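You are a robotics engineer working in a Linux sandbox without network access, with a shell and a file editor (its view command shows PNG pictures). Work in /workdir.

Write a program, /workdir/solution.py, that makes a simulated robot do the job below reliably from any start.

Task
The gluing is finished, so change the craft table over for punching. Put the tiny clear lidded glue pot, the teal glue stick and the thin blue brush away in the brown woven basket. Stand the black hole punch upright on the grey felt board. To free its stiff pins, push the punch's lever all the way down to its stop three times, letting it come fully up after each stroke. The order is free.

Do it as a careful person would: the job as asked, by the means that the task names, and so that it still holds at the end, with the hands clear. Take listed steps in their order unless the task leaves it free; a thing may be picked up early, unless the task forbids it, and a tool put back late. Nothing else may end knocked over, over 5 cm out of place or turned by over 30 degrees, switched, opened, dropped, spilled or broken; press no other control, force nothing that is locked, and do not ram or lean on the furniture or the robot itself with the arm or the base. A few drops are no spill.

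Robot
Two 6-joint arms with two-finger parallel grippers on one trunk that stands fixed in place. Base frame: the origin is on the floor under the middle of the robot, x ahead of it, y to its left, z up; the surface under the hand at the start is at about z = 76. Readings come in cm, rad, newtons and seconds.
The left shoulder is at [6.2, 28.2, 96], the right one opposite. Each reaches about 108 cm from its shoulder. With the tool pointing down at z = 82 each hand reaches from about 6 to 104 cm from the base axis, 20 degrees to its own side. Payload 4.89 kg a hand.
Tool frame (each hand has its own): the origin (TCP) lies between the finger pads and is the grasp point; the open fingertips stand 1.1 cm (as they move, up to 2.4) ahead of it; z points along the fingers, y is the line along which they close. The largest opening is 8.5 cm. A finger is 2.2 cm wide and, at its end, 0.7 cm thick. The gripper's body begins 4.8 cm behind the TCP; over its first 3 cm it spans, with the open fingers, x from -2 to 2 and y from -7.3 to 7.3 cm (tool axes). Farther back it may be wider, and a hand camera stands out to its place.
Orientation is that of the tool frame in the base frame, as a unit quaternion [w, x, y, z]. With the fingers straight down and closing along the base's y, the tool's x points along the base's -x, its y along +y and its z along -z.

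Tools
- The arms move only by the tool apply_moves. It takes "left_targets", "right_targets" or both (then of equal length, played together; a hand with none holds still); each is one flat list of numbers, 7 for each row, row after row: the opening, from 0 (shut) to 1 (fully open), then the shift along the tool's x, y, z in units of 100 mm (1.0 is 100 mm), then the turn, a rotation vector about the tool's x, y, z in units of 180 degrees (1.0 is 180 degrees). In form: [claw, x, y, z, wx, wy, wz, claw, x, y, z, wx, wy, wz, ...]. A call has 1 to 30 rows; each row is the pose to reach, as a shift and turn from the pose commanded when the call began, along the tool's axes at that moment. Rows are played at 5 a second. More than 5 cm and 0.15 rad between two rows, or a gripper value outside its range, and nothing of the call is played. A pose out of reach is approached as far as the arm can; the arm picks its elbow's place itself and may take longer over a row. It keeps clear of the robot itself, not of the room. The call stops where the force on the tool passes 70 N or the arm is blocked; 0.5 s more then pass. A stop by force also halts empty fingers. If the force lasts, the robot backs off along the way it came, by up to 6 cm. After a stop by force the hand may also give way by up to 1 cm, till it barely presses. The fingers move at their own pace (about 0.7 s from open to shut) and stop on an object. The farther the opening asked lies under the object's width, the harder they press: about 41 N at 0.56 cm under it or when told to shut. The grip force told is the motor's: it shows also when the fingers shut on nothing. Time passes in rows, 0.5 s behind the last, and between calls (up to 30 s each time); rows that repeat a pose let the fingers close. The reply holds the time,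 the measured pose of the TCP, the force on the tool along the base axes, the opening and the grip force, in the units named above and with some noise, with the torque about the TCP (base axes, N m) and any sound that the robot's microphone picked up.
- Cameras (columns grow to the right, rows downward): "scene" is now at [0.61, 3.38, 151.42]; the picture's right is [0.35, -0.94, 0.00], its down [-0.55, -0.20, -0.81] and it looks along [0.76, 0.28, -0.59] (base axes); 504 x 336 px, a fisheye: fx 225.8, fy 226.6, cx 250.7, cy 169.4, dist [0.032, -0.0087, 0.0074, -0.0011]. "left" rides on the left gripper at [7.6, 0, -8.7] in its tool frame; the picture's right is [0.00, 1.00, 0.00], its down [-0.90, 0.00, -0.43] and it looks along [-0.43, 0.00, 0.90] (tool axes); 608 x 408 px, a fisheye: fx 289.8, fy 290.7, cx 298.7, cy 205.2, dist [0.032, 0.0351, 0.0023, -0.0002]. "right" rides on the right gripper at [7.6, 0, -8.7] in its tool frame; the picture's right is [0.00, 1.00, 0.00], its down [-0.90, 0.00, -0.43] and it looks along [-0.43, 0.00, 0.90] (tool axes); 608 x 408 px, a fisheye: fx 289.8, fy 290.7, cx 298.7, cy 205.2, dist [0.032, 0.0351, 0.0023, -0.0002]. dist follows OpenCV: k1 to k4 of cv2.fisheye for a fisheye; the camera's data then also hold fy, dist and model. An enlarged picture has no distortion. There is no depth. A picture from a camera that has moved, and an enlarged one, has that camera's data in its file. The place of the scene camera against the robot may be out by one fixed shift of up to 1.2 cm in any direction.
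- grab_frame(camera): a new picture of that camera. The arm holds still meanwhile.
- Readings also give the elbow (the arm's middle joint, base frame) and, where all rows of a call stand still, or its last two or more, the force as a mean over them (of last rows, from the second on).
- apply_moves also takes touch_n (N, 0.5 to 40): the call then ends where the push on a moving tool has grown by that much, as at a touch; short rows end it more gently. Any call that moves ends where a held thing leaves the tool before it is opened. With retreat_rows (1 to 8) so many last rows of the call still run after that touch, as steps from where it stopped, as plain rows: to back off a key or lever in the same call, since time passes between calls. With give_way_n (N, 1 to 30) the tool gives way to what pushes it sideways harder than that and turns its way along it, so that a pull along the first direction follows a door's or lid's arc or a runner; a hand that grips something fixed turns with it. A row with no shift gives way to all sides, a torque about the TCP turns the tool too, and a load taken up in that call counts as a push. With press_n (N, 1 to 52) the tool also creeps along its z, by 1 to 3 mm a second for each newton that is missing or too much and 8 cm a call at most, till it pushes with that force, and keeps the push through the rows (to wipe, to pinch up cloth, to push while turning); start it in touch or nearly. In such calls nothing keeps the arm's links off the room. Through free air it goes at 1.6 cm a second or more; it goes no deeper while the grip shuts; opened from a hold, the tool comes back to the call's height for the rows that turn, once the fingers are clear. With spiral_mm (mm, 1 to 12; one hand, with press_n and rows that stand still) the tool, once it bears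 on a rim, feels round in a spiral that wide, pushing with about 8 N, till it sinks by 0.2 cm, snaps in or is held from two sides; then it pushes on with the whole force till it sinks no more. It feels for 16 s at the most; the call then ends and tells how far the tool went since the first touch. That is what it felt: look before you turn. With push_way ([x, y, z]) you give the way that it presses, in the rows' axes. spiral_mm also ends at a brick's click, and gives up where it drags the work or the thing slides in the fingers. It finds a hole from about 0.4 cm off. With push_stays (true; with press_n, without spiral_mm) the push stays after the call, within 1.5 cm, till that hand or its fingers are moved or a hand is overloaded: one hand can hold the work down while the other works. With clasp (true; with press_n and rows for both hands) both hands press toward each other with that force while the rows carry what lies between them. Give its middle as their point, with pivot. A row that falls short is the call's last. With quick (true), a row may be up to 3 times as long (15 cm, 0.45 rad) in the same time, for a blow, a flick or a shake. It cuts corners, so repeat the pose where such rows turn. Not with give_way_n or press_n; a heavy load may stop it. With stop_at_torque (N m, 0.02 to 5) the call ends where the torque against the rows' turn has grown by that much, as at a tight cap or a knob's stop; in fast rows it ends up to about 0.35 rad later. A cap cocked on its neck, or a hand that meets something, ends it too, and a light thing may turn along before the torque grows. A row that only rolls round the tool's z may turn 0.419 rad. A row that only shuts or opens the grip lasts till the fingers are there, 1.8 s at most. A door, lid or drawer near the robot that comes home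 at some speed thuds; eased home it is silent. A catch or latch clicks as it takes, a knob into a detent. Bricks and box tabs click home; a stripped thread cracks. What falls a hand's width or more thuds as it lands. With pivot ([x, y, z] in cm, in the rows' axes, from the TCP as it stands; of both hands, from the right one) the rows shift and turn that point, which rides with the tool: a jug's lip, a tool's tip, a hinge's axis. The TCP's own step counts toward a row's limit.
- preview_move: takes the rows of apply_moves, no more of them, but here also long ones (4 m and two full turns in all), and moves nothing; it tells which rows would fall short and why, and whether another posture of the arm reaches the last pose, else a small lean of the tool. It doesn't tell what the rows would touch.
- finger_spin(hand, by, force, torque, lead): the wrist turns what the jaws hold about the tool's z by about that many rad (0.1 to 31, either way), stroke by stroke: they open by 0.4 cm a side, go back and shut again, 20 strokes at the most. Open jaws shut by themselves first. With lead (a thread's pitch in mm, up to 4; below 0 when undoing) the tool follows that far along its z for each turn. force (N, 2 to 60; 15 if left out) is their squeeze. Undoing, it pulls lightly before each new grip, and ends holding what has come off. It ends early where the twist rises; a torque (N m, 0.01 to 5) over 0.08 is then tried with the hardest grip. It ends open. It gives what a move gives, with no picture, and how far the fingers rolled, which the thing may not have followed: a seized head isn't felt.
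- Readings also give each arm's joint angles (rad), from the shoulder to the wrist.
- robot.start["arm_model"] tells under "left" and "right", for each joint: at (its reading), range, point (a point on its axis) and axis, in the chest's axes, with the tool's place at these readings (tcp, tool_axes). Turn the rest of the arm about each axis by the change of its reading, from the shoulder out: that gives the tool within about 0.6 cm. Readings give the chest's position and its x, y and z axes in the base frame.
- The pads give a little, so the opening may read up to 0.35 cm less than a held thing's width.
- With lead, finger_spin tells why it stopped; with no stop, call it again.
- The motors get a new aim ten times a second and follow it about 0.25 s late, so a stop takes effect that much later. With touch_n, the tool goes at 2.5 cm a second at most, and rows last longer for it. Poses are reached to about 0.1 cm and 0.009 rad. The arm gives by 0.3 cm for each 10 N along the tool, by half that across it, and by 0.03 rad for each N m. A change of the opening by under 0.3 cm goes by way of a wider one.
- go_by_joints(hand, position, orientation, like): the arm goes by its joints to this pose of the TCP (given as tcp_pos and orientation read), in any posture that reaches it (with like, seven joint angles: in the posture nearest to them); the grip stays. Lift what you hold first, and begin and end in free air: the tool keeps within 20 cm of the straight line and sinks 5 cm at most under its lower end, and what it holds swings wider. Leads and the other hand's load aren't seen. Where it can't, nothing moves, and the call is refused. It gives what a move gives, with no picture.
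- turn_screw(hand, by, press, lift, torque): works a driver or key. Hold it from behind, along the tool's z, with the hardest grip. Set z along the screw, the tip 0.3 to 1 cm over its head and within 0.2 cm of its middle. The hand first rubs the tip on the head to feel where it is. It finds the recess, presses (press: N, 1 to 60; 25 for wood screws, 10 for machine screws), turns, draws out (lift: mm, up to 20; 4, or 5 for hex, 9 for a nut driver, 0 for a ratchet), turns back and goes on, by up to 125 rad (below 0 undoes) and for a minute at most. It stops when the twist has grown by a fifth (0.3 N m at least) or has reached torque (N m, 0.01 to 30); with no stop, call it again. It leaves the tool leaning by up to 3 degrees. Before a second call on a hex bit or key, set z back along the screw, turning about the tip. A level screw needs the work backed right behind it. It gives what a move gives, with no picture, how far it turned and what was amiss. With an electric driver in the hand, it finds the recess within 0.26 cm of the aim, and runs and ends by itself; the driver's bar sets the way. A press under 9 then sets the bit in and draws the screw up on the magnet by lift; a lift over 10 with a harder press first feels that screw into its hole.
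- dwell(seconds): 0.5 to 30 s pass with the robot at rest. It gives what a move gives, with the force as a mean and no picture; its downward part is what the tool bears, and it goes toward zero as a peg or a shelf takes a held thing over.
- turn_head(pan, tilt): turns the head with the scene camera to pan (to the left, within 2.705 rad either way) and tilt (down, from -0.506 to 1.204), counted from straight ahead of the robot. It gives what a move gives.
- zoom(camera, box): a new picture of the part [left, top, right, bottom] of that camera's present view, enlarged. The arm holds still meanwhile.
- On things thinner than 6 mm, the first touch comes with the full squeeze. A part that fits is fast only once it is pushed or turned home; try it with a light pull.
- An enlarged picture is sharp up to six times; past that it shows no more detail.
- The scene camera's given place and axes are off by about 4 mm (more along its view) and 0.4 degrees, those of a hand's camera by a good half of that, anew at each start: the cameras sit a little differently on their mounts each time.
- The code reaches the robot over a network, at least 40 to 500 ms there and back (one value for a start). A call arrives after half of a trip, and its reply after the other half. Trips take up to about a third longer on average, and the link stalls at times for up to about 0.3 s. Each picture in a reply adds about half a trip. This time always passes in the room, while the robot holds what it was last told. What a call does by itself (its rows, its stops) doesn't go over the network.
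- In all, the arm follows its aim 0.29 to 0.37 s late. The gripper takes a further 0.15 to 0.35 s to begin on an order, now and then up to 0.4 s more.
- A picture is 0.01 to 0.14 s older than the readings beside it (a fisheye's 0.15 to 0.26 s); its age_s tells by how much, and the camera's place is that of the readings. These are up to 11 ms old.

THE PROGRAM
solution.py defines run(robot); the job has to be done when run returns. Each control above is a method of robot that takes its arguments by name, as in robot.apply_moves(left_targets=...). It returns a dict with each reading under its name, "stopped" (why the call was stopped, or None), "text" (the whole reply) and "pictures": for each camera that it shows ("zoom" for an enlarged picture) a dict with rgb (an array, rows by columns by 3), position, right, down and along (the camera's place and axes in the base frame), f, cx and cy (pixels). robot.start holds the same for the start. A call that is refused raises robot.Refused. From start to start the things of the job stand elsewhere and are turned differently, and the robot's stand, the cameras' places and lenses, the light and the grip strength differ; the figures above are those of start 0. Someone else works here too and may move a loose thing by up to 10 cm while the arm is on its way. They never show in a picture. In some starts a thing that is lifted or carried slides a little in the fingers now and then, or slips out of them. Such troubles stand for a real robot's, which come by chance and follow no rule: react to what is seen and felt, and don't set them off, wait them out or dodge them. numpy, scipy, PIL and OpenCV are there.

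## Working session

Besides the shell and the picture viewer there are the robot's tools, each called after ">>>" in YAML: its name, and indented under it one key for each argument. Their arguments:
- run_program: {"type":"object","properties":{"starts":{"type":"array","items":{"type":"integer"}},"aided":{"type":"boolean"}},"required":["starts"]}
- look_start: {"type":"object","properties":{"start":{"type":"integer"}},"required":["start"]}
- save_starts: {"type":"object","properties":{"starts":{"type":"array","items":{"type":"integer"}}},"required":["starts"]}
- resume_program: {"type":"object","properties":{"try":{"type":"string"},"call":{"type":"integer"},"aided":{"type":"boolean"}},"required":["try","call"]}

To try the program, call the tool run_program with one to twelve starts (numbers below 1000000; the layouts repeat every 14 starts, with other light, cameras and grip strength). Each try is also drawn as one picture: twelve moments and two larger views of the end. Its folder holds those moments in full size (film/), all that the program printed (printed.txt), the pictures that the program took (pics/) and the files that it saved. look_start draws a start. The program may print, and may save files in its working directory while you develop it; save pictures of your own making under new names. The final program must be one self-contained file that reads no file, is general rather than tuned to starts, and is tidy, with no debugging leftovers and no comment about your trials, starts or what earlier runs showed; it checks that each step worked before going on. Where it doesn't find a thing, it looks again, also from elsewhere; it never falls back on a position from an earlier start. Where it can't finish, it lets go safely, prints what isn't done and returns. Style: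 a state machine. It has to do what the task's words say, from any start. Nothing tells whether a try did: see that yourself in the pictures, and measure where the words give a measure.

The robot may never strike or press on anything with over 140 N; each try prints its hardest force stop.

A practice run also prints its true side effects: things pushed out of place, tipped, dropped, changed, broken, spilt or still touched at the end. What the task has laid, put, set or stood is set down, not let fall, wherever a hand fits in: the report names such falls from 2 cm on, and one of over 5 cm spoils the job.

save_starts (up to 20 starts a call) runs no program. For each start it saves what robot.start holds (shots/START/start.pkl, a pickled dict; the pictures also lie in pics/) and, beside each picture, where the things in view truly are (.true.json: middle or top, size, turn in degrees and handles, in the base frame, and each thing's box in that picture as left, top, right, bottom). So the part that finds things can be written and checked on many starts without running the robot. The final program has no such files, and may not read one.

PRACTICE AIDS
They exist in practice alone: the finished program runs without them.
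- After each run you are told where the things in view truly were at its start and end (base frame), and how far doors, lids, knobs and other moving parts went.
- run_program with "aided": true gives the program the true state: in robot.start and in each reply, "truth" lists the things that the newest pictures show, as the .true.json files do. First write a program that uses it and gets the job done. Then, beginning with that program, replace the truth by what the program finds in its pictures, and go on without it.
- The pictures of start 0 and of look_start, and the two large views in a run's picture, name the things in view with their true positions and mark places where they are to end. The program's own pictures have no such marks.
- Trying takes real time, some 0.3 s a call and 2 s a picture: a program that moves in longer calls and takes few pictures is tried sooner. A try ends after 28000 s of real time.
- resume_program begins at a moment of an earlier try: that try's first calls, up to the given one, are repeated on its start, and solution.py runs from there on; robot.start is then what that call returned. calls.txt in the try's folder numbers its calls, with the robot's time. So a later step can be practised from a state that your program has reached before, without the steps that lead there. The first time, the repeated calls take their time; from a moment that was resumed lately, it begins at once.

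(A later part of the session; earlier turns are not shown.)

```bash
cd /workdir; cat src/a_head* src/b_kin*
```

```text
"""Change the craft table over from gluing to punching.

The left hand sets the glue pot, the glue stick and the brush down in the basket.  The right
hand pinches the punch by its lever, stands it on the felt board and strokes the lever.
Lengths are in cm, angles in rad, forces in N; places are in the base frame.
"""
import contextlib
import itertools
import math
from dataclasses import dataclass, field

import cv2
import numpy as np
from scipy import ndimage, optimize
from scipy.spatial.transform import Rotation

UP = np.array([0.0, 0.0, 1.0])
TABLE = 76.0
CRUISE = TABLE + 17.5            # whatever travels above this height clears all things

BASKET_RIM_HEIGHT = 14.0
BASKET_TOP, BASKET_HANDLE_REACH, BASKET_FLOOR, BASKET_LASHINGS = 14.6, 13.0, 0.7, 44
BASKET_WALL = np.array([(0.0, 0.7), (4.4, 0.7), (7.0, 3.1), (7.8, 4.3), (8.85, 8.0), (8.85, 14.3),
                        (10.4, 14.3)])   # (radius, height) along the inside
BOARD_SIZE, BOARD_HEIGHT = np.array([30.0, 19.0]), 1.2
POT_RADIUS, POT_HEIGHT = 1.1, 2.1
STICK_RADIUS, STICK_LENGTH, STICK_CAP = 1.23, 9.7, 4.3
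STICK_CAP_PROFILE = ((-1.75, 1.0), (1.7, 1.0), (2.05, 0.65), (2.15, 0.1))   # (along the cap, share of the radius)
BRUSH_RADIUS, BRUSH_LENGTH, BRUSH_HANDLE = 0.25, 18.6, 14.7
PUNCH_HALF_BASE = (5.25, 5.75)
LEVER_SLOPE, LEVER_TRAVEL = math.radians(14), 2.15
LEVER_PINCH = (3.9, 6.9)         # (ahead of the punch's middle, above its foot)
LEVER_PUSH = (3.2, 7.35)


class Trouble(Exception):
    """A step did not work; the state machine recovers and tries again."""


class OutOfSight(Trouble):
    """A hand's camera cannot be brought to look at a place."""


class NotFound(Trouble):
    """The whole table has been searched in vain."""


class OutOfCalls(Exception):
    """The job has taken so long that it is given up."""


def heading(angle):
    return np.array([math.cos(angle), math.sin(angle), 0.0])


def bearing(vector):
    return math.atan2(vector[1], vector[0])


def wrapped(angle):
    return (angle + np.pi) % (2 * np.pi) - np.pi


def level_distance(a, b):
    return math.hypot(a[0] - b[0], a[1] - b[1])


def at_height(point, z):
    return np.array([point[0], point[1], z], float)


POT, STICK, BRUSH = "glue pot", "glue stick", "brush"
BASKET, BOARD, PUNCH, LEVER = "basket", "felt board", "hole punch", "lever strokes"
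SHAPES = {POT: (POT_RADIUS, POT_HEIGHT), STICK: (STICK_RADIUS, STICK_LENGTH), BRUSH: (BRUSH_RADIUS, BRUSH_LENGTH)}

HOVER, RELEASE_GAP = 6.0, 1.0
PINCH_OPENING, PINCH_RUN, CARRY_GAP = 3.6, 7.0, 1.6
SKEWS, SLIDE_OPENING = np.arange(-6, 7) / 10, 6.5
BARE_STRIP_MIDDLE, BARE_STRIP_REACH = (1.0, -38.0), (9.0, 13.0)   # from the board's middle; to either side
MOST_TROUBLES, MOST_CALLS = 5, 600


# A thing that is picked up lying is gripped this far from one end and leant against the basket's wall:
# (incline, how far its foot stands beyond the basket's middle), the preferred way first.
GRIP_FROM_END = {STICK: 2.8, BRUSH: 5.0}
LEANS = {STICK: ((0.61, -0.3), (0.45, 1.0)), BRUSH: ((0.8, 4.0), (0.7, 5.5), (0.59, 6.7))}


@dataclass
class Sighting:
    """Where a thing is.  axis runs along it: to the cap, the bristles, the lever's free end."""
    centre: np.ndarray
    axis: np.ndarray = field(default_factory=lambda: UP)
    quality: float = 1.0

    @property
    def upright(self):
        return self.axis[2] > 0.7

    def agrees_with(self, other):
        return level_distance(self.centre, other.centre) < 1.0 and self.axis @ other.axis > 0.99


# ---------------------------------------------------------------------------- arm geometry
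# A pose is [x, y, z, yaw, pitch, roll].  With all angles 0 the fingers point down and the
# camera is on the robot's side; positive pitch swings the fingers toward the camera's side.

FULL_OPENING = 8.5
FOOT_RADIUS = 27.0               # of the robot's dark stand on the floor
PAN_AXIS = np.array([6.0, 42.0, 96.0])
UPPER_ARM, FOREARM, WRIST_OFFSET, WRIST_LINK, TOOL_LENGTH = 42.5, 39.2, 13.4, 10.0, 24.2
JOINT_LOW = np.array([-2.9, -1.6, 0.22, -1.08, -2.55, -2.9])
JOINT_HIGH = np.array([2.9, 1.9, 2.8, 4.7, 2.55, 2.9])
SIDE_SIGN = {"left": 1, "right": -1}


def pose(point, yaw=0.0, pitch=0.0, roll=0.0):
    return np.array([*point, yaw, pitch, roll], float)


def shifted(tool, shift):
    return tool + np.array([*shift, 0.0, 0.0, 0.0])


def tool_axes(tools):
    """Rotation matrices (columns: the tool's x, y, z) of one pose or many."""
    angles = np.reshape(tools, (-1, 6))[:, 3:] + [0.0, np.pi, 0.0]
    return Rotation.from_euler("ZYX", angles).as_matrix().reshape(np.shape(tools)[:-1] + (3, 3))


def pose_from_axes(point, matrix):
    yaw, pitch, roll = Rotation.from_matrix(matrix * [-1, 1, -1]).as_euler("ZYX")
    return pose(point, yaw, pitch, -roll)


def fingertip(opening):
    """How far the fingertips stand ahead of the TCP."""
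    return math.sqrt(5.7 ** 2 - (opening / 2 - 0.6) ** 2) - 3.27


def between(start, end, step, turn):
    """Evenly spaced poses after start, up to and including end."""
    change = end - start
    count = max(1, math.ceil(np.linalg.norm(change[:3]) / step), math.ceil(np.abs(change[3:]).sum() / turn))
    return start + change * (np.arange(1, count + 1) / count)[:, None]


def arm_solution(side, tools, posture):
    """Joint angles, and points along the wrist and forearm, for each pose."""
    sign, tools = SIDE_SIGN[side], np.reshape(tools, (-1, 6))
    matrices = tool_axes(tools)
    x, z = matrices[..., 0], matrices[..., 2]
    shoulder = PAN_AXIS * [1, sign, 1]
    wrist = tools[:, :3] - TOOL_LENGTH * z - shoulder
    span = np.maximum(np.hypot(wrist[:, 0], wrist[:, 1]), WRIST_OFFSET)
    pan = np.arctan2(wrist[:, 1], wrist[:, 0]) + np.arcsin(sign * WRIST_OFFSET / span)
    out = np.stack([np.cos(pan), np.sin(pan), 0 * pan], 1)
    across = np.cross(UP, out)
    link = np.cross(z, across)
    link *= posture / np.maximum(np.linalg.norm(link, axis=1, keepdims=True), 1e-9)
    knuckle = wrist - WRIST_LINK * link
    reach, rise = np.vecdot(knuckle, out), knuckle[:, 2]
    cosine = (reach ** 2 + rise ** 2 - UPPER_ARM ** 2 - FOREARM ** 2) / (2 * UPPER_ARM * FOREARM)
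    bend = np.arccos(np.clip(cosine, -1, 1))
    lean = np.arctan2(reach, rise) - np.arctan2(FOREARM * np.sin(bend), UPPER_ARM + FOREARM * np.cos(bend))
    nod = wrapped(lean + bend - np.arctan2(np.vecdot(link, out), link[:, 2]) - 0.23) + 0.23 + np.pi / 2
    swing = np.arctan2(np.vecdot(z, np.cross(across, link)), -sign * np.vecdot(z, across))
    spin = sign * np.arctan2(np.vecdot(np.cross(link, x), z), -np.vecdot(link, x))
    elbow = UPPER_ARM * (out * np.sin(lean)[:, None] + UP * np.cos(lean)[:, None])
    forearm_end = knuckle + sign * WRIST_OFFSET * across
    points = np.stack([knuckle, forearm_end, 0.75 * forearm_end + 0.25 * elbow, (forearm_end + elbow) / 2, elbow], 1)
    return np.stack([-sign * pan, lean, bend, nod, swing, spin], 1), points + shoulder


def within_limits(joints):
    return np.all((joints > JOINT_LOW) & (joints < JOINT_HIGH) & ((np.abs(joints) > 0.2) | (np.arange(6) != 4)), -1)


def hand_spheres(opening):
    """Spheres (x, y, z, radius) that cover the hand; the first eight are the fingers."""
    half, tip = opening / 2, fingertip(opening)
    knuckle = 5.0 + 0.11 * opening
    fingers = [(x, s * (half + 0.4), tip - back, 0.55) for s in (1, -1) for x in (0.55, -0.55) for back in (0.55, 1.8)]
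    linkage = [(0, s * y, z, r) for s in (1, -1) for y, z, r in (
        (half + 1.2, tip - 4.0, 1.5), ((half + 1.2 + knuckle) / 2, -4.0, 1.5), (knuckle, -6.3, 1.3), (2.0, -7.5, 2.3))]
    housing = [(0, 0, z, 3.9) for z in (-12, -15, -18, -21)] + [(0, 0, -TOOL_LENGTH, 5.6)]
    fittings = [(8.1, 0, -10.0, 1.8), (5.3, 0, -11.4, 1.0), (-4.2, 0, -9.5, 1.6), (-4.2, 0, -11.0, 1.6)]
    return np.array(fingers + linkage + housing + fittings, float)


def placed(spheres, tools):
    """Centres of spheres that ride with the tool, for each pose."""
    tools = np.reshape(tools, (-1, 6))
    return tools[:, None, :3] + np.einsum("nij,kj->nki", tool_axes(tools), spheres[:, :3])


@dataclass
class Post:
    """An upright cylinder on the table that the arm keeps away from."""
    centre: np.ndarray
    radius: float
    top: float

    def distance(self, points):
        outward = np.linalg.norm(points[..., :2] - self.centre[:2], axis=-1) - self.radius
        upward = points[..., 2] - self.top
        inside = np.minimum(np.maximum(outward, upward), 0)
        return np.hypot(np.maximum(outward, 0), np.maximum(upward, 0)) + inside


@dataclass
class Bowl:
    """The basket's wall, for a hand that reaches inside."""
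    centre: np.ndarray

    def distance(self, points):
        radius = np.linalg.norm(points[..., :2] - self.centre[:2], axis=-1)
        section = np.stack([radius, points[..., 2] - TABLE], -1)[..., None, :]
        start, stretch = BASKET_WALL[1:-1], np.diff(BASKET_WALL[1:], axis=0)
        share = np.clip(np.vecdot(section - start, stretch) / np.vecdot(stretch, stretch), 0, 1)
        gap = np.linalg.norm(section - start - share[..., None] * stretch, axis=-1).min(-1)
        beneath = section[..., 0, 1] < np.interp(radius, *BASKET_WALL.T)
        return np.where(beneath & (radius > BASKET_WALL[1, 0]), -gap, gap)


def capsule_gap(points, radii, start, end, radius):
    """For each pose, the least gap between its spheres and the capsule from start to end."""
    offsets, stretch = points - np.reshape(start, (-1, 1, 3)), np.reshape(end - start, (-1, 1, 3))
    share = np.clip(np.vecdot(offsets, stretch) / np.vecdot(stretch, stretch), 0, 1)
    return (np.linalg.norm(offsets - share[..., None] * stretch, axis=-1) - radii - radius).min(1)


def self_gap(side, tools, links):
    """For each pose, how far the open hand and the wrist stay outside wide capsules round the rest of the robot."""
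    spheres = hand_spheres(FULL_OPENING)
    points = np.concatenate([placed(spheres, tools), links[:, :2]], 1)
    radii = np.minimum(np.append(spheres[:, 3], [4.0, 4.0]), 4.0)
    head = np.flatnonzero(spheres[:, 2] > -12)
    knuckle, forearm_end, elbow = links[:, 0], links[:, 1], links[:, -1]
    own, other = PAN_AXIS * [1, SIDE_SIGN[side], 1], PAN_AXIS * [1, -SIDE_SIGN[side], 1]
    aside = knuckle - forearm_end
    folds = [(forearm_end, knuckle, 8.5), (forearm_end, elbow, 8.5)]
    body = [(own, own + 1.2 * aside, 11.5), (own + aside, elbow + aside, 10.5), (own, own - 40 * UP, 13.0),
            (other + 40 * UP, other - 40 * UP, 26.0), (0 * UP, 150 * UP, 15.0)]
    return np.min([capsule_gap(points[:, head], radii[head], *capsule) for capsule in folds]
                  + [capsule_gap(points, radii, *capsule) for capsule in body], 0)


def attainable(side, tools, posture):
    """For each pose, whether the arm reaches it with its joints in range and well clear of the robot itself."""
    joints, links = arm_solution(side, tools, posture)
    return within_limits(joints) & (self_gap(side, tools, links) > 0)


def clearance(side, tools, opening, obstacles, posture=1):
    """For each pose, the least gap between the arm and the obstacles; -inf if out of reach."""
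    links, spheres = arm_solution(side, tools, posture)[1], hand_spheres(opening)
    points = np.concatenate([placed(spheres, tools), links], 1)
    radii = np.concatenate([spheres[:, 3], np.full(links.shape[1], 5.6)])
    gaps = (points[..., 2] - radii - TABLE)[:, 8:].min(1)
    for obstacle in obstacles:
        gaps = np.minimum(gaps, (obstacle.distance(points) - radii).min(1))
    return np.where(attainable(side, tools, posture), gaps, -np.inf)
```

```bash
cd /workdir; cat src/c_arm* src/d_view*
```

```text
# ---------------------------------------------------------------------------- moving

class Link:
    """The connection to the robot; keeps the newest readings."""

    def __init__(self, robot):
        self.robot, self.readings = robot, dict(robot.start)
        self.calls_left = MOST_CALLS

    def call(self, control, **arguments):
        self.calls_left -= 1
        if self.calls_left < 0:
            raise OutOfCalls
        try:
            reply = getattr(self.robot, control)(**arguments)
        except self.robot.Refused as refusal:
            raise Trouble(f"{control} was refused: {refusal}") from None
        self.readings.update(reply)
        return reply

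    def zoom(self, camera, centre, half):
        box = [*(centre - half).tolist(), *(centre + half).tolist()]
        return self.call("zoom", camera=camera, box=box)["pictures"]["zoom"]

    def head_view(self, target, half_span):
        """Turns the head to target and returns the scene camera's enlarged view of half_span round it."""
        lens = self.robot.start["pictures"]["scene"]
        way = target - lens["position"]
        tilt = math.atan2(-way[2], level_distance(target, lens["position"]))
        self.call("turn_head", pan=bearing(target), tilt=min(tilt, 1.2))
        half = lens["f"] * math.atan2(half_span, np.linalg.norm(way))
        return View(self.zoom("scene", np.array([lens["cx"], lens["cy"]]), half))


class Arm:
    """One arm with its gripper and hand camera."""

    def __init__(self, link, side):
        self.link, self.side = link, side
        self.tool = self.measured_pose()
        self.opening = min(self.read("gripper_width"), FULL_OPENING)
        self.load = None        # spheres round the held thing, in the tool's frame
        picture, matrix = link.readings["pictures"][side], tool_axes(self.tool)
        self.lens = {key: value for key, value in picture.items() if key != "rgb"}
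        self.picture_size = np.array(picture["rgb"].shape[1::-1])
        self.camera_mount = matrix.T @ (picture["position"] - self.tool[:3])
        self.camera_axes = {key: matrix.T @ picture[key] for key in ("right", "down", "along")}

    def read(self, name):
        return np.array(self.link.readings[f"{self.side}_{name}"], float)[()]

    def measured_pose(self):
        matrix = Rotation.from_quat(self.read("orientation"), scalar_first=True).as_matrix()
        return pose_from_axes(self.read("tcp_pos"), matrix)

    @property
    def posture(self):
        """1 with the wrist as it is at rest, -1 with the wrist flipped over."""
        return 1 if self.read("joint angles")[5] > 0 else -1

    def adopt_measured_pose(self):
        measured = self.measured_pose()
        measured[3] = self.tool[3] + wrapped(measured[3] - self.tool[3])
        self.tool = measured

    def play(self, tools, **options):
        """Plays poses as rows.  Returns True if a touch ended them."""
        for first in range(0, len(tools), 20):
            batch, start = np.array(tools[first:first + 20]), self.tool
            matrix = tool_axes(start)
            turns = Rotation.from_matrix(matrix.T @ tool_axes(batch)).as_rotvec()
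            rows = np.column_stack([np.full(len(batch), self.opening / FULL_OPENING),
                                    (batch[:, :3] - start[:3]) @ matrix / 10, turns / np.pi])
            targets = {f"{self.side}_targets": rows.ravel().tolist()}
            if np.abs(batch - start).max() > 1.0 or np.abs(turns).max() > 0.05:
                shortfall = self.link.call("preview_move", **targets).get(f"{self.side} hand would fall short")
                if shortfall:
                    raise Trouble(f"the {self.side} hand would fall short: {shortfall}")
            reply = self.link.call("apply_moves", **targets, **options)
            self.tool, stop = batch[-1], reply["stopped"]
            if stop and "as much as was asked" in stop:
                line = np.vstack([start, batch])
                line = np.vstack([between(a, b, 0.02, 0.002) for a, b in zip(line, line[1:])])
                self.tool = line[np.linalg.norm(line[:, :3] - self.read("tcp_pos"), axis=1).argmin()]
                return True
            if stop or "out of reach" in reply["text"]:
                self.adopt_measured_pose()
                if stop and "left the tool" in stop:
                    self.load = None
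                raise Trouble(stop or f"the {self.side} hand fell short of its aim")
        return False

    def move(self, *waypoints, step=4.0, turn=0.13, guard=None):
        """Moves in straight lines and checks the arrival.  With guard, a touch is trouble."""
        corners = [self.tool, *waypoints]
        tools = np.vstack([between(a, b, step, turn) for a, b in zip(corners, corners[1:])])
        if self.play([*tools, tools[-1]], **({"touch_n": guard} if guard else {})):
            raise Trouble(f"the {self.side} hand touched something on its way")
        if np.linalg.norm(self.read("tcp_pos") - self.tool[:3]) > 1.0:
            self.adopt_measured_pose()
            raise Trouble(f"the {self.side} hand did not arrive")

    def feel(self, shift, force, step=0.2):
        """Creeps along shift till a touch; returns whether there was one."""
        return self.play(between(self.tool, shifted(self.tool, shift), step, 1.0), touch_n=force)

    def set_opening(self, opening):
        """Opens or shuts the fingers and returns their measured gap."""
        self.opening = opening
        self.play([self.tool] * 3)
        return self.read("gripper_width")

    def is_holding(self):
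        return self.load is not None and self.read("gripper_width") > 0.15

    def raised(self, tool, posture):
        """The pose above this one at which hand and load clear all things, kept within reach."""
        spheres = hand_spheres(0) if self.load is None else np.vstack([hand_spheres(0), self.load])
        lowest = (placed(spheres, tool)[0, :, 2] - spheres[:, 3]).min()
        high = shifted(tool, UP * max(0.0, CRUISE - lowest))
        inward = heading(bearing(PAN_AXIS * [1, SIDE_SIGN[self.side], 1] - high[:3]))
        options = np.array([shifted(high, inward * pull) for pull in sorted(range(-8, 16), key=abs)])
        return options[np.argmax(attainable(self.side, options, posture))]

    def is_smooth(self, corners, posture):
        tools = np.vstack([corners[0]] + [between(a, b, 3.0, 0.1) for a, b in zip(corners, corners[1:])])
        joints = arm_solution(self.side, tools, posture)[0]
        return clearance(self.side, tools[1:], 0, [], posture).min() > 0 and np.abs(np.diff(joints, axis=0)).max() < 0.6

    def travel(self, goal, posture=1):
        """Goes up, across and down to goal; the way down is guarded."""
        departure = self.raised(self.tool, self.posture)
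        for winding in sorted((-1, 0, 1), key=lambda turns: abs(goal[3] + 2 * np.pi * turns - self.tool[3])):
            end = goal + [0, 0, 0, 2 * np.pi * winding, 0, 0]
            arrival = self.raised(end, posture)
            if posture == self.posture and self.is_smooth([departure, arrival], posture):
                self.move(departure, arrival, step=4.0 if self.load is None else 2.5)
                break
        else:
            end, arrival = goal, self.raised(goal, posture)
            self.move(self.raised(shifted(departure, 6 * UP), self.posture))
            self.swing_to(self.raised(shifted(arrival, 6 * UP), posture), posture)
            self.move(arrival)
        if np.linalg.norm(end - arrival) > 0.01:
            self.move(end, step=2.0, guard=6.0)

    def swing_to(self, goal, posture):
        joints = np.insert(arm_solution(self.side, goal, posture)[0][0], 2, 0.0)
        orientation = Rotation.from_matrix(tool_axes(goal)).as_quat(scalar_first=True)
        reply = self.link.call("go_by_joints", hand=self.side, position=goal[:3].tolist(),
                               orientation=orientation.tolist(), like=joints.tolist())
        self.tool = goal
        if reply["stopped"] or np.linalg.norm(self.read("tcp_pos") - goal[:3]) > 1.0:
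            self.adopt_measured_pose()
            raise Trouble(reply["stopped"] or f"the {self.side} arm did not swing round")

    def park(self):
        berth = pose((40.0, 48.0 * SIDE_SIGN[self.side], TABLE + 34))
        if np.linalg.norm(self.tool[:3] - berth[:3]) > 1.0:
            self.travel(berth)

    def viewpoint(self, target, distance, azimuth, slant, obstacles):
        """A reachable pose whose camera sees target along azimuth, slant away from straight down."""
        options, costs = [], []
        for more_slant in np.arange(0.0, 0.8, 0.1):
            for more_turn in (0.0, 0.4, -0.4, 0.8, -0.8, 1.3, -1.3, 2.0, -2.0):
                yaw, tilt = azimuth + more_turn, slant + more_slant
                tool = pose((0, 0, 0), yaw, 0.34 - tilt)
                eye = target - distance * (math.sin(tilt) * heading(yaw) - math.cos(tilt) * UP)
                options.append(shifted(tool, eye - tool_axes(tool) @ self.camera_mount))
                costs.append(more_slant + 0.3 * abs(more_turn))
        options = np.array(options)
        usable = (clearance(self.side, options, FULL_OPENING, obstacles) > 3) & (options[:, 2] > TABLE + 12)
        if not usable.any():
            raise OutOfSight(f"the {self.side} camera cannot be brought to look there")
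        return options[np.where(usable, costs, np.inf).argmin()]

    def picture(self, target, half_span):
        """The hand camera's enlarged view of half_span round target."""
        tool = self.measured_pose()
        matrix = tool_axes(tool)
        lens = dict(self.lens, position=tool[:3] + matrix @ self.camera_mount,
                    **{key: matrix @ axis for key, axis in self.camera_axes.items()})
        half = lens["f"] * math.atan2(half_span, np.linalg.norm(target - lens["position"]))
        half = min(half, self.picture_size[1] / 2 - 1)
        centre = np.clip(project(lens, target), half, self.picture_size - half)
        return View(self.link.zoom(self.side, centre, half), tool, self.read("gripper_width"), self.load)

    def look(self, target, half_span, distance, azimuth=0.0, slant=0.0, obstacles=()):
        self.travel(self.viewpoint(target, distance, azimuth, slant, obstacles))
        if self.load is None and self.opening < FULL_OPENING:
            self.set_opening(FULL_OPENING)
        return self.picture(target, half_span)



# ---------------------------------------------------------------------------- pictures

def project(camera, points):
    """Pixel places of base-frame points."""
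    local = (points - camera["position"]) @ np.array([camera["right"], camera["down"], camera["along"]]).T
    if camera.get("model") == "fisheye":
        off_axis = np.maximum(np.hypot(local[..., 0], local[..., 1]), 1e-9)
        angle = np.arctan2(off_axis, local[..., 2])
        scale = angle * np.polyval([*camera["dist"][::-1], 1.0], angle ** 2) / off_axis
    else:
        scale = 1 / np.maximum(local[..., 2], 1e-3)
    focus = np.array([camera["f"], camera.get("fy", camera["f"])])
    return local[..., :2] * scale[..., None] * focus + [camera["cx"], camera["cy"]]


def outline(camera, points):
    """The convex outline of points in the picture."""
    return cv2.convexHull(np.clip(project(camera, points), -4000, 4000).astype(np.float32))[:, 0]


def blurred(image, sigma):
    return cv2.GaussianBlur(image.astype(np.float32), (0, 0), sigma)


def halved(image):
    return cv2.resize(image, None, fx=0.5, fy=0.5, interpolation=cv2.INTER_AREA)


def correlated(image, kernel):
    return cv2.filter2D(image.astype(np.float32), -1, kernel.astype(np.float32), borderType=cv2.BORDER_CONSTANT)


def ramp(value, zero, one):
    return np.clip((value - zero) / (one - zero), 0, 1)


def warmth(colour):
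    """0 for grey, above it for brown and yellow, below it for blue."""
    return (colour[..., 0] - colour[..., 2]) / (colour[..., 0] + colour[..., 2] + 0.02)


def box(xs, ys, zs):
    return np.array([(x, y, z) for x in xs for y in ys for z in zs], float)


def hand_outlines(opening, load):
    """Corners of convex shapes that cover what a hand's camera sees of the hand and its load."""
    half, tip = opening / 2, fingertip(opening)
    finger = box((-1.25, 1.25), (half - 0.1, half + 1.5), (tip + 0.1, tip - 4.2))
    linkage = np.vstack([box((-1.9, 1.9), (half, half + 3.0), (tip - 3.8,)), box((-2.0, 2.0), (2.0, 7.3), (-5.0, -7.5))])
    parts = [part * [1, side, 1] for part in (finger, linkage) for side in (1, -1)]
    parts.append(box((-2.3, 2.3), (-4.0, 4.0), (-4.8, -7.5)))
    if load is not None and len(load):
        parts.append((load[:, None, :3] + load[:, None, 3:] * box(*[(-1.1, 1.1)] * 3)).reshape(-1, 3))
    return parts


class View:
    """An enlarged picture, scaled so that white is 1, with a mask of what the robot's hand leaves free."""

    def __init__(self, data, tool=None, opening=FULL_OPENING, load=None):
        self.camera, self.eye = data, np.array(data["position"], float)
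        self.free = np.ones(data["rgb"].shape[:2], np.uint8)
        if tool is not None:
            for part in hand_outlines(opening, load):
                cv2.fillConvexPoly(self.free, outline(data, placed(part, tool)[0]).astype(np.int32), 0)
        colours = blurred(data["rgb"], 1.5)[self.free > 0]
        paleness = colours.min(1)
        low, high = np.percentile(paleness, [88, 99])
        self.colour = data["rgb"].astype(np.float32) / (colours[(paleness >= low) & (paleness <= high)].mean(0) + 1)

    def plan(self, centre, half_span, step):
        return Plan(self, centre, half_span, step)

    def ray(self, pixel):
        camera = self.camera
        way = ((pixel[0] - camera["cx"]) * np.array(camera["right"]) + (pixel[1] - camera["cy"]) * np.array(camera["down"])
               + camera["f"] * np.array(camera["along"]))
        return way / np.linalg.norm(way)

    def lifted(self, point, z):
        """The point at height z that lies on the same line of sight."""
        return self.eye + (point - self.eye) * (z - self.eye[2]) / (point[..., 2:] - self.eye[2])

    def sample(self, image, points):
        pixels = project(self.camera, points).astype(np.float32)
        return cv2.remap(image, pixels[..., 0], pixels[..., 1], cv2.INTER_LINEAR)


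class Plan:
    """A view redrawn to scale on the level plane through centre; rows run along x, columns along y."""

    def __init__(self, view, centre, half_span, step):
        self.step = step
        offsets = step * np.arange(-round(half_span / step), round(half_span / step) + 1)
        self.points = centre + np.stack([*np.meshgrid(offsets, offsets, indexing="ij"), np.zeros((len(offsets),) * 2)], -1)
        pixels_per_step = step * view.camera["f"] / np.linalg.norm(centre - view.eye)
        self.colour = view.sample(blurred(view.colour, max(0.3, 0.4 * pixels_per_step)), self.points)
        self.seen = ndimage.binary_erosion(view.sample(view.free.astype(np.float32), self.points) > 0.99, iterations=2)
        self.brightness = self.colour.mean(-1)

    def offsets(self, reach):
        """The x and y offsets, in cm, of a kernel's cells."""
        line = self.step * np.arange(-math.ceil(reach / self.step), math.ceil(reach / self.step) + 1)
        return np.meshgrid(line, line, indexing="ij")

    def mean_over(self, image, kernel, least_seen=0.5, factor=1.0):
        """The mean of image times factor under kernel round each cell; nan where too little of it is seen."""
        kernel = kernel / kernel.sum()
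        share = correlated(self.seen, kernel)
        return np.where(share > least_seen, correlated(image * self.seen, kernel * factor) / np.maximum(share, 0.01), np.nan)

    def detail(self, fine, coarse, soft):
        """Brightness against the surroundings, squashed so that faint and strong lines count alike."""
        level = np.log(self.brightness + 0.03)
        detail = blurred(level, fine / self.step) - blurred(level, coarse / self.step)
        return detail / (np.abs(detail) + soft) * self.seen

    def peak(self, score):
        """The best score and its place."""
        cell = np.unravel_index(np.nan_to_num(score, nan=-np.inf).argmax(), score.shape)
        return np.nan_to_num(score[cell], nan=-np.inf), self.points[cell]
```

```bash
cd /workdir; cat src/e_detect.py src/e_eyes.py
```

```text
# ---------------------------------------------------------------------------- finding things in pictures

# Each spot_ function searches half_span round near, on a surface at near's height, and returns
# its sightings, the likeliest first.

def ranked(sightings):
    return sorted(sightings, key=lambda seen: -seen.quality)


def band(radii, middle, width):
    return np.exp(-((radii - middle) / width) ** 2)


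def spot_basket(view, near, half_span):
    """The basket, by its rim: paler than the weave, with evenly spaced lashings."""
    plan = view.plan(near + BASKET_RIM_HEIGHT * UP, half_span + 11, 0.1)
    x, y = plan.offsets(11.0)
    radii, angles = np.hypot(x, y), np.arctan2(y, x)
    rim, weave = band(radii, 9.65, 0.45), band(radii, 8.4, 0.4)
    detail = plan.detail(0.1, 0.4, 0.15)
    lashings = np.hypot(*(plan.mean_over(detail, rim, 0.35, wave(BASKET_LASHINGS * angles)) for wave in (np.cos, np.sin)))
    red, green = plan.colour[..., 0], plan.colour[..., 1]
    brown = np.clip((red - green) / (red + green + 0.02), 0, 0.2)
    browner_inside = plan.mean_over(brown, weave, 0.35) - plan.mean_over(brown, rim, 0.35)
    quality, place = plan.peak(lashings + 2 * browner_inside)
    return [Sighting(at_height(place, near[2]), UP, quality)]


def beyond_board(x, y, axis):
    """How far the offsets x, y from the board's middle lie outside its edge; below 0 inside."""
    lengthwise, crosswise = np.abs(x * axis[0] + y * axis[1]), np.abs(y * axis[0] - x * axis[1])
    return np.maximum(lengthwise - BOARD_SIZE[0] / 2, crosswise - BOARD_SIZE[1] / 2)


def spot_board(view, near, half_span):
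    """The middle of the felt board's top: a grey rectangle without checks."""
    plan = view.plan(near + BOARD_HEIGHT * UP, half_span + 18, 0.25)
    colour = blurred(plan.colour, 1.2)
    brightness = colour.mean(-1)
    tinted = np.maximum(ramp(np.abs(warmth(colour)), 0.04, 0.09), ramp(brightness, 0.85, 0.95))
    felt = 1 - 2 * ndimage.grey_closing(tinted, size=13)
    plan.seen &= brightness > 0.25
    found = []
    for angle in np.radians(np.arange(0, 180, 5)):
        beyond = beyond_board(*plan.offsets(20.0), heading(angle))
        quality, place = plan.peak(plan.mean_over(felt, beyond < 0, 0.4) + plan.mean_over(felt, np.abs(beyond + 1) < 1, 0.4)
                                   - plan.mean_over(felt, np.abs(beyond - 1) < 1, 0.3))
        found.append(Sighting(place, heading(angle), quality))
    return ranked(found)[:1]


def spot_pot(view, near, half_span):
    """The upright pot, by its lid: concentric edges, and a pale rim round a darker ring."""
    plan = view.plan(near + POT_HEIGHT * UP, half_span, 0.05)
    x, y = plan.offsets(1.4)
    radii, angles = np.hypot(x, y), np.arctan2(y, x)
    detail, rim_shows = plan.detail(0.04, 0.13, 0.02), []
    for eighth in range(8):
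        sector = np.floor(angles / (np.pi / 4)) % 8 == eighth
        rim, ring = band(radii, 1.17, 0.06) * sector, band(radii, 0.96, 0.06) * sector
        rim_shows.append(correlated(detail, rim / rim.sum() - ring / ring.sum()))
    slope_x, slope_y = np.gradient(blurred(np.log(plan.brightness + 0.03), 0.7), plan.step)
    edges = (slope_x + 1j * slope_y) ** 2 / (slope_x ** 2 + slope_y ** 2 + 0.01) * plan.seen
    circles = band(radii, 1.1, 0.2) * np.exp(2j * angles)
    concentric = (correlated(edges.real, circles.real) + correlated(edges.imag, circles.imag)) / np.abs(circles).sum()
    score = np.sort(rim_shows, 0)[:6].mean(0) + 1.5 * concentric
    peaks = (score == ndimage.maximum_filter(score, 41)) & (score > 0.5)
    return ranked(Sighting(place - UP * POT_HEIGHT / 2, UP, quality) for place, quality in zip(plan.points[peaks], score[peaks]))


def patches(plan, mask, least_area, bridged):
    """The points of each patch of mask; gaps narrower than bridged do not part a patch."""
    mask = mask & plan.seen
    labels, count = ndimage.label(ndimage.maximum_filter(mask, round(bridged / plan.step) + 1))
    areas = ndimage.sum_labels(mask, labels, np.arange(count + 1)) * plan.step ** 2
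    return [plan.points[mask & (labels == label)] for label in np.flatnonzero(areas > least_area)]


def long_axis(points):
    return heading(bearing(np.linalg.svd(points - points.mean(0), full_matrices=False)[2][0]))


def level_hull(points):
    return cv2.convexHull(points[:, :2].astype(np.float32))


def hull_middle(hull, z):
    moments = cv2.moments(hull)
    return np.array([moments["m10"] / moments["m00"], moments["m01"] / moments["m00"], z])


def match_cap(view, patch, z, axis):
    """Lays the stick's cap, centred at height z, over a patch; the quality is the share that they have in common."""
    across = heading(bearing(axis) + np.pi / 2)
    circle = np.array([math.cos(a) * across + math.sin(a) * np.cross(axis, across) for a in np.arange(16) * np.pi / 8])
    cap = np.vstack([along * axis + STICK_RADIUS * share * circle for along, share in STICK_CAP_PROFILE])
    seen, level = level_hull(patch), patch[0, 2]
    centre = target = view.lifted(hull_middle(seen, level), z)
    for _ in range(3):
        model = level_hull(view.lifted(centre + cap, level))
        centre = centre + target - view.lifted(hull_middle(model, level), z)
    common = cv2.intersectConvexConvex(model, seen)[0]
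    quality = common / (cv2.contourArea(model) + cv2.contourArea(seen) - common)
    return Sighting(centre - axis * (STICK_LENGTH - STICK_CAP) / 2, axis, quality)


def spot_stick(view, near, half_span):
    """The glue stick, upright or lying, by its teal cap."""
    plan = view.plan(near + STICK_LENGTH / 2 * UP, half_span, 0.08)
    red, green, blue = np.moveaxis(plan.colour + 0.02, -1, 0)
    tinged = ndimage.binary_opening((red < 0.87 * green) & (blue > 0.8 * green) & (blue < 1.25 * green), iterations=3)
    teal = ndimage.binary_propagation(tinged & (red < 0.68 * green), mask=tinged)
    found = []
    for patch in patches(plan, teal, 1.5, 0.2):
        upright = match_cap(view, patch, near[2] + STICK_LENGTH - STICK_CAP / 2, UP)
        lying = [match_cap(view, patch, near[2] + STICK_RADIUS, way * long_axis(patch)) for way in (1, -1)]
        found += ranked([upright, min(lying, key=lambda seen: body_tint(view, seen))])[:1]
    return ranked(found)


def body_tint(view, stick):
    """How unlike an even white it is where the lying stick's body would be."""
    across = np.cross(UP, stick.axis)
    points = np.array([[stick.centre + along * stick.axis + aside * across for along in np.linspace(-4.4, 0.2, 24)]
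                       for aside in np.linspace(-0.7, 0.7, 5)])
    colour = view.sample(blurred(view.colour, 1.0), points)
    return np.maximum(warmth(colour), 0).mean() + 0.2 * ramp(colour.mean(-1), 0.4, 0.1).mean()


def spot_brush(view, near, half_span):
    """The lying brush, by its handle: a thin blue line that is thickest toward the ferrule."""
    plan = view.plan(near + 2 * BRUSH_RADIUS * UP, half_span, 0.06)
    red, green, blue = np.moveaxis(plan.colour + 0.02, -1, 0)
    found = []
    for patch in patches(plan, (blue > 1.25 * green) & (blue > 1.35 * red), 0.4, 1.0):
        axis, offsets = long_axis(patch), patch - patch.mean(0)
        if (offsets @ axis).min() + (offsets @ axis).max() > 0:
            axis = -axis
        if (offsets @ np.cross(UP, axis)).std() < 0.3:
            ferrule = patch.mean(0) + (offsets @ axis).max() * axis
            quality = 1 - abs(np.ptp(offsets @ axis) / BRUSH_HANDLE - 1)
            found.append(Sighting(ferrule - axis * (BRUSH_HANDLE - BRUSH_LENGTH / 2), axis, quality))
    return ranked(found)


def punch_parts():
    """Corners of the convex parts of the punch: x toward the lever's free end, z above its foot."""
    base = np.vstack([box((-5.25, 5.25), (-4.9, 4.9), (0.0, 1.2)), box((-4.4, 4.4), (-5.75, 5.75), (0.0, 1.2)),
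                      box((-4.7, 4.7), (-5.2, 5.2), (1.6,))])
    block = box((-4.3, -0.25), (-5.1, 5.1), (1.6, 3.7))
    profile = [(-3.2, 3.8), (-2.2, 4.65), (-0.8, 5.45), (1.0, 6.15), (2.7, 6.65), (4.3, 7.0)]
    ribs = [np.vstack([box((x,), (-5.3, 5.3), (z - 0.55, z)), box((x + 0.3,), (-2.0, 2.0), (z + 0.3,))]) for x, z in profile]
    return [base, np.vstack([block, *ribs[:3]]), np.vstack(ribs[2:])]


PUNCH_PARTS = punch_parts()


def punch_likeness(colour):
    """1 where a picture is untinted and either very dark or, like the glossy lever, without texture."""
    brightness = colour.mean(-1)
    level = np.log(brightness + 0.15)
    roughness = blurred(np.abs(blurred(level, 0.6) - blurred(level, 1.6)), 2.0)
    plain = ndimage.grey_dilation(ramp(roughness / np.percentile(roughness, 60), 0.42, 0.22), size=7)
    return np.minimum(np.maximum(plain, ramp(brightness, 0.33, 0.22)), ramp(warmth(blurred(colour, 1.0)), 0.24, 0.14))


class PunchEvidence:
    """Scores places of the punch by how well its outline follows the edges in a view."""

    def __init__(self, view, near):
        self.camera = view.camera
        colour, self.free = halved(view.colour), halved(view.free.astype(np.float32))
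        likeness = punch_likeness(colour)
        darkness = ramp(np.log(colour.mean(-1) + 0.03), -0.3, -1.7)
        pixels_per_cm = 0.5 * view.camera["f"] / np.linalg.norm(near - view.eye)
        self.contrast = (self.standing_out(likeness, 1.5 * pixels_per_cm) + self.standing_out(likeness, 0.35 * pixels_per_cm)
                         + self.standing_out(darkness, 0.2 * pixels_per_cm)) / 3

    def standing_out(self, image, sigma):
        around = blurred(image * self.free, sigma) / np.maximum(blurred(self.free, sigma), 0.01)
        return (image - around) * self.free / (0.4 * sigma)

    def covered(self, foot, angle):
        turn = Rotation.from_euler("z", angle).as_matrix()
        mask = np.zeros(self.free.shape, np.uint8)
        for part in PUNCH_PARTS:
            corners = (outline(self.camera, foot + part @ turn.T) - 0.5) * 8
            cv2.fillConvexPoly(mask, corners.astype(np.int32), 1, shift=4)
        return mask

    def score(self, foot, angle):
        """Near 1 where all of the outline lies on edges of full contrast."""
        mask = self.covered(foot, angle)
        return cv2.mean(self.contrast, mask)[0] * math.sqrt(cv2.countNonZero(mask)) / 3.8


def fit_punch(views, near, angles):
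    """The place and turn of the upright punch that match the views best, searched from near at each of angles."""
    evidence = [PunchEvidence(view, near) for view in views]

    def scores(guess):
        return np.array([each.score(at_height(guess, near[2]), guess[2] / 6) for each in evidence])

    def refined(guess, size, tries):
        simplex = guess + np.vstack([np.zeros(3), size * np.eye(3)])
        return optimize.minimize(lambda trial: -scores(trial).mean(), guess, method="Nelder-Mead",
                                 options={"initial_simplex": simplex, "maxfev": tries, "xatol": 0.03, "fatol": 1e-3})

    fits = sorted((refined(np.array([near[0], near[1], 6 * angle]), 1.5, 60) for angle in angles), key=lambda fit: fit.fun)
    best = min((refined(fit.x, 0.5, 70) for fit in fits[:3]), key=lambda fit: fit.fun).x
    return Sighting(at_height(best, near[2]), heading(best[2] / 6), (scores(best).mean() + scores(best).min()) / 2)


def spot_punch(view, near, half_span):
    """The punch's rough place: a dark lump of its size that is not the robot's own stand."""
    plan = view.plan(near + 4.5 * UP, half_span + 11, 0.25)
    likeness = view.sample(cv2.resize(punch_likeness(halved(view.colour)), view.free.shape[::-1]), plan.points)
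    plan.seen &= np.linalg.norm(view.lifted(plan.points, 0.0)[..., :2], axis=-1) > FOOT_RADIUS
    radii = np.hypot(*plan.offsets(12.0))
    quality, place = plan.peak(plan.mean_over(likeness - ramp(plan.brightness, 0.6, 0.9), radii < 5.5, 0.6)
                               - plan.mean_over(likeness, np.abs(radii - 9.5) < 1.5, 0.3))
    return [Sighting(at_height(place, near[2]), UP, quality)]


# ---------------------------------------------------------------------------- searching the table

@dataclass
class Search:
    """How a thing is looked for, and from what quality on a sighting is worth a closer look, or sure."""
    side: str
    spot: object
    height: float
    half_span: float
    distance: float
    possible: float
    sure: float


SEARCHES = {
    POT: Search("left", spot_pot, 1.0, 11.0, 27.0, 1.1, 1.2),
    STICK: Search("left", spot_stick, 5.0, 14.0, 36.0, 0.3, 0.65),
    BRUSH: Search("left", spot_brush, 0.5, 16.0, 36.0, 0.3, 0.7),
    BASKET: Search("left", spot_basket, 8.0, 15.0, 32.0, 0.14, 0.165),
    BOARD: Search("right", spot_board, 1.0, 26.0, 52.0, 1.4, 1.9),
    PUNCH: Search("right", spot_punch, 3.0, 12.0, 32.0, 0.4, 0.45),
}
# Overlapping parts of the table that together cover each hand's reach.
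LOOKOUTS = {"left": ((55, 24), (84, 18), (60, 0), (58, 50), (82, 44), (80, -6)),
            "right": ((52, -6), (52, -42), (50, -66), (78, -42), (78, -10))}
LOOKOUT_SPAN, LOOKOUT_DISTANCE = 25.0, 50.0


class Eyes:
    """Finds things with the cameras and remembers where each was last seen."""

    def __init__(self, left, right):
        self.link, self.arms = left.link, {"left": left, "right": right}
        self.known, self.stowed, self.overviews = {}, {}, {}
        self.close_view = None

    def surest(self, name, view, near, half_span):
        search = SEARCHES[name]
        found = search.spot(view, near, half_span)
        return found[0] if found and found[0].quality > search.sure else None

    def guesses(self, name):
        """Places to look at closely: the last known one, then what kept and new overviews suggest."""
        search = SEARCHES[name]
        lookouts = LOOKOUTS[search.side]
        kept = [lookout for lookout in lookouts if lookout in self.overviews]
        lookouts = sorted(lookouts, key=lambda lookout: lookout in kept)
        if name in self.known:
            last = self.known[name].centre
            kept, lookouts = [], sorted(lookouts, key=lambda lookout: level_distance(lookout, last))
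            yield last
        for lookout, is_new in [(each, False) for each in kept] + [(each, True) for each in lookouts]:
            middle = at_height(lookout, TABLE)
            if is_new:
                self.overviews[lookout] = self.arms[search.side].look(middle, LOOKOUT_SPAN, LOOKOUT_DISTANCE)
            for seen in search.spot(self.overviews[lookout], middle, LOOKOUT_SPAN + 3)[:2]:
                if seen.quality > search.possible:
                    yield seen.centre

    def look_closely(self, name, place):
        """Looks down on place, again if the thing shows off to the side; None if it is not there."""
        search = SEARCHES[name]
        for _ in range(3):
            place = at_height(place, TABLE)
            self.close_view = self.arms[search.side].look(place + search.height * UP, search.half_span, search.distance)
            found = search.spot(self.close_view, place, search.half_span + 1)
            if not found or found[0].quality < search.possible:
                return None
            if level_distance(found[0].centre, place) < 0.3 * search.half_span:
                return found[0] if found[0].quality > search.sure else None
            place = found[0].centre
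        return None

    def measure_punch(self, place):
        """The punch's exact place and turn, from the close view and two slanted ones; None if they disagree."""
        if BOARD in self.known and self.beyond_board(place) < 0:
            place = at_height(place, TABLE + BOARD_HEIGHT)
        search = SEARCHES[PUNCH]
        views = [self.close_view] + [
            self.arms[search.side].look(place + search.height * UP, search.half_span, search.distance, azimuth, 0.7)
            for azimuth in (0.8, -0.8)]
        punch = fit_punch(views, place, np.arange(8) * np.pi / 4)
        return punch if punch.quality > 0.22 else None

    def find(self, name):
        for place in self.guesses(name):
            try:
                seen = self.look_closely(name, place)
                if seen and name == PUNCH:
                    seen = self.measure_punch(seen.centre)
            except OutOfSight:
                continue
            if seen:
                self.known[name] = seen
                return seen
        raise NotFound(f"the {name} is nowhere to be seen")

    def glance(self, name, half_span):
        """Looks for a thing near its known place from where the hand is now; None if it does not show."""
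        search, place = SEARCHES[name], at_height(self.known[name].centre, TABLE)
        seen = self.surest(name, self.arms[search.side].picture(place + search.height * UP, half_span), place, half_span)
        if seen:
            self.known[name] = seen
        return seen

    def glance_at_board(self):
        """Follows the board if the head's camera shows that it has been moved; returns whether it has."""
        place = at_height(self.known[BOARD].centre, TABLE)
        seen = self.surest(BOARD, self.link.head_view(place, 30.0), place, 12.0)
        moved = seen is not None and level_distance(seen.centre, place) > 2.5
        if moved:
            self.known[BOARD] = seen
        return moved

    def punch_looks_unmoved(self):
        """Whether the view from where the hand is now agrees with the punch's known place."""
        punch = self.known[PUNCH]
        seen = fit_punch([self.arms["right"].picture(punch.centre + 3 * UP, 11.0)], punch.centre, [bearing(punch.axis)])
        return seen.quality > 0.17 and seen.agrees_with(punch)

    def beyond_board(self, points):
        board = self.known[BOARD]
        offsets = points - board.centre
        return beyond_board(offsets[..., 0], offsets[..., 1], board.axis)

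    def punch_is_on_board(self):
        punch = self.known[PUNCH]
        base = punch.centre + Rotation.from_euler("z", bearing(punch.axis)).apply(PUNCH_PARTS[0])
        return self.beyond_board(base).max() < 0

    def is_in_basket(self, name):
        """Looks into the basket, from the sides too if the thing does not show from above."""
        search = SEARCHES[BASKET]
        floor = self.find(BASKET).centre + BASKET_FLOOR * UP
        for azimuth in (None, 0.0, 1.5):
            view = self.close_view if azimuth is None else self.arms["left"].look(
                floor + 4 * UP, search.half_span, search.distance + 4, azimuth, 0.3)
            if any(seen.quality > SEARCHES[name].possible and level_distance(seen.centre, floor) < 6.5
                   for seen in SEARCHES[name].spot(view, floor, 12.0)):
                return True
        return False

    def note_stowed(self, name, spheres):
        self.stowed[name] = spheres - [*self.known[BASKET].centre, 0.0]

    def contents(self, but):
        """Spheres round what else has been put in the basket."""
        others = [spheres for name, spheres in self.stowed.items() if name != but]
        return np.vstack([np.zeros((0, 4)), *others]) + [*self.known[BASKET].centre, 0.0]
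```

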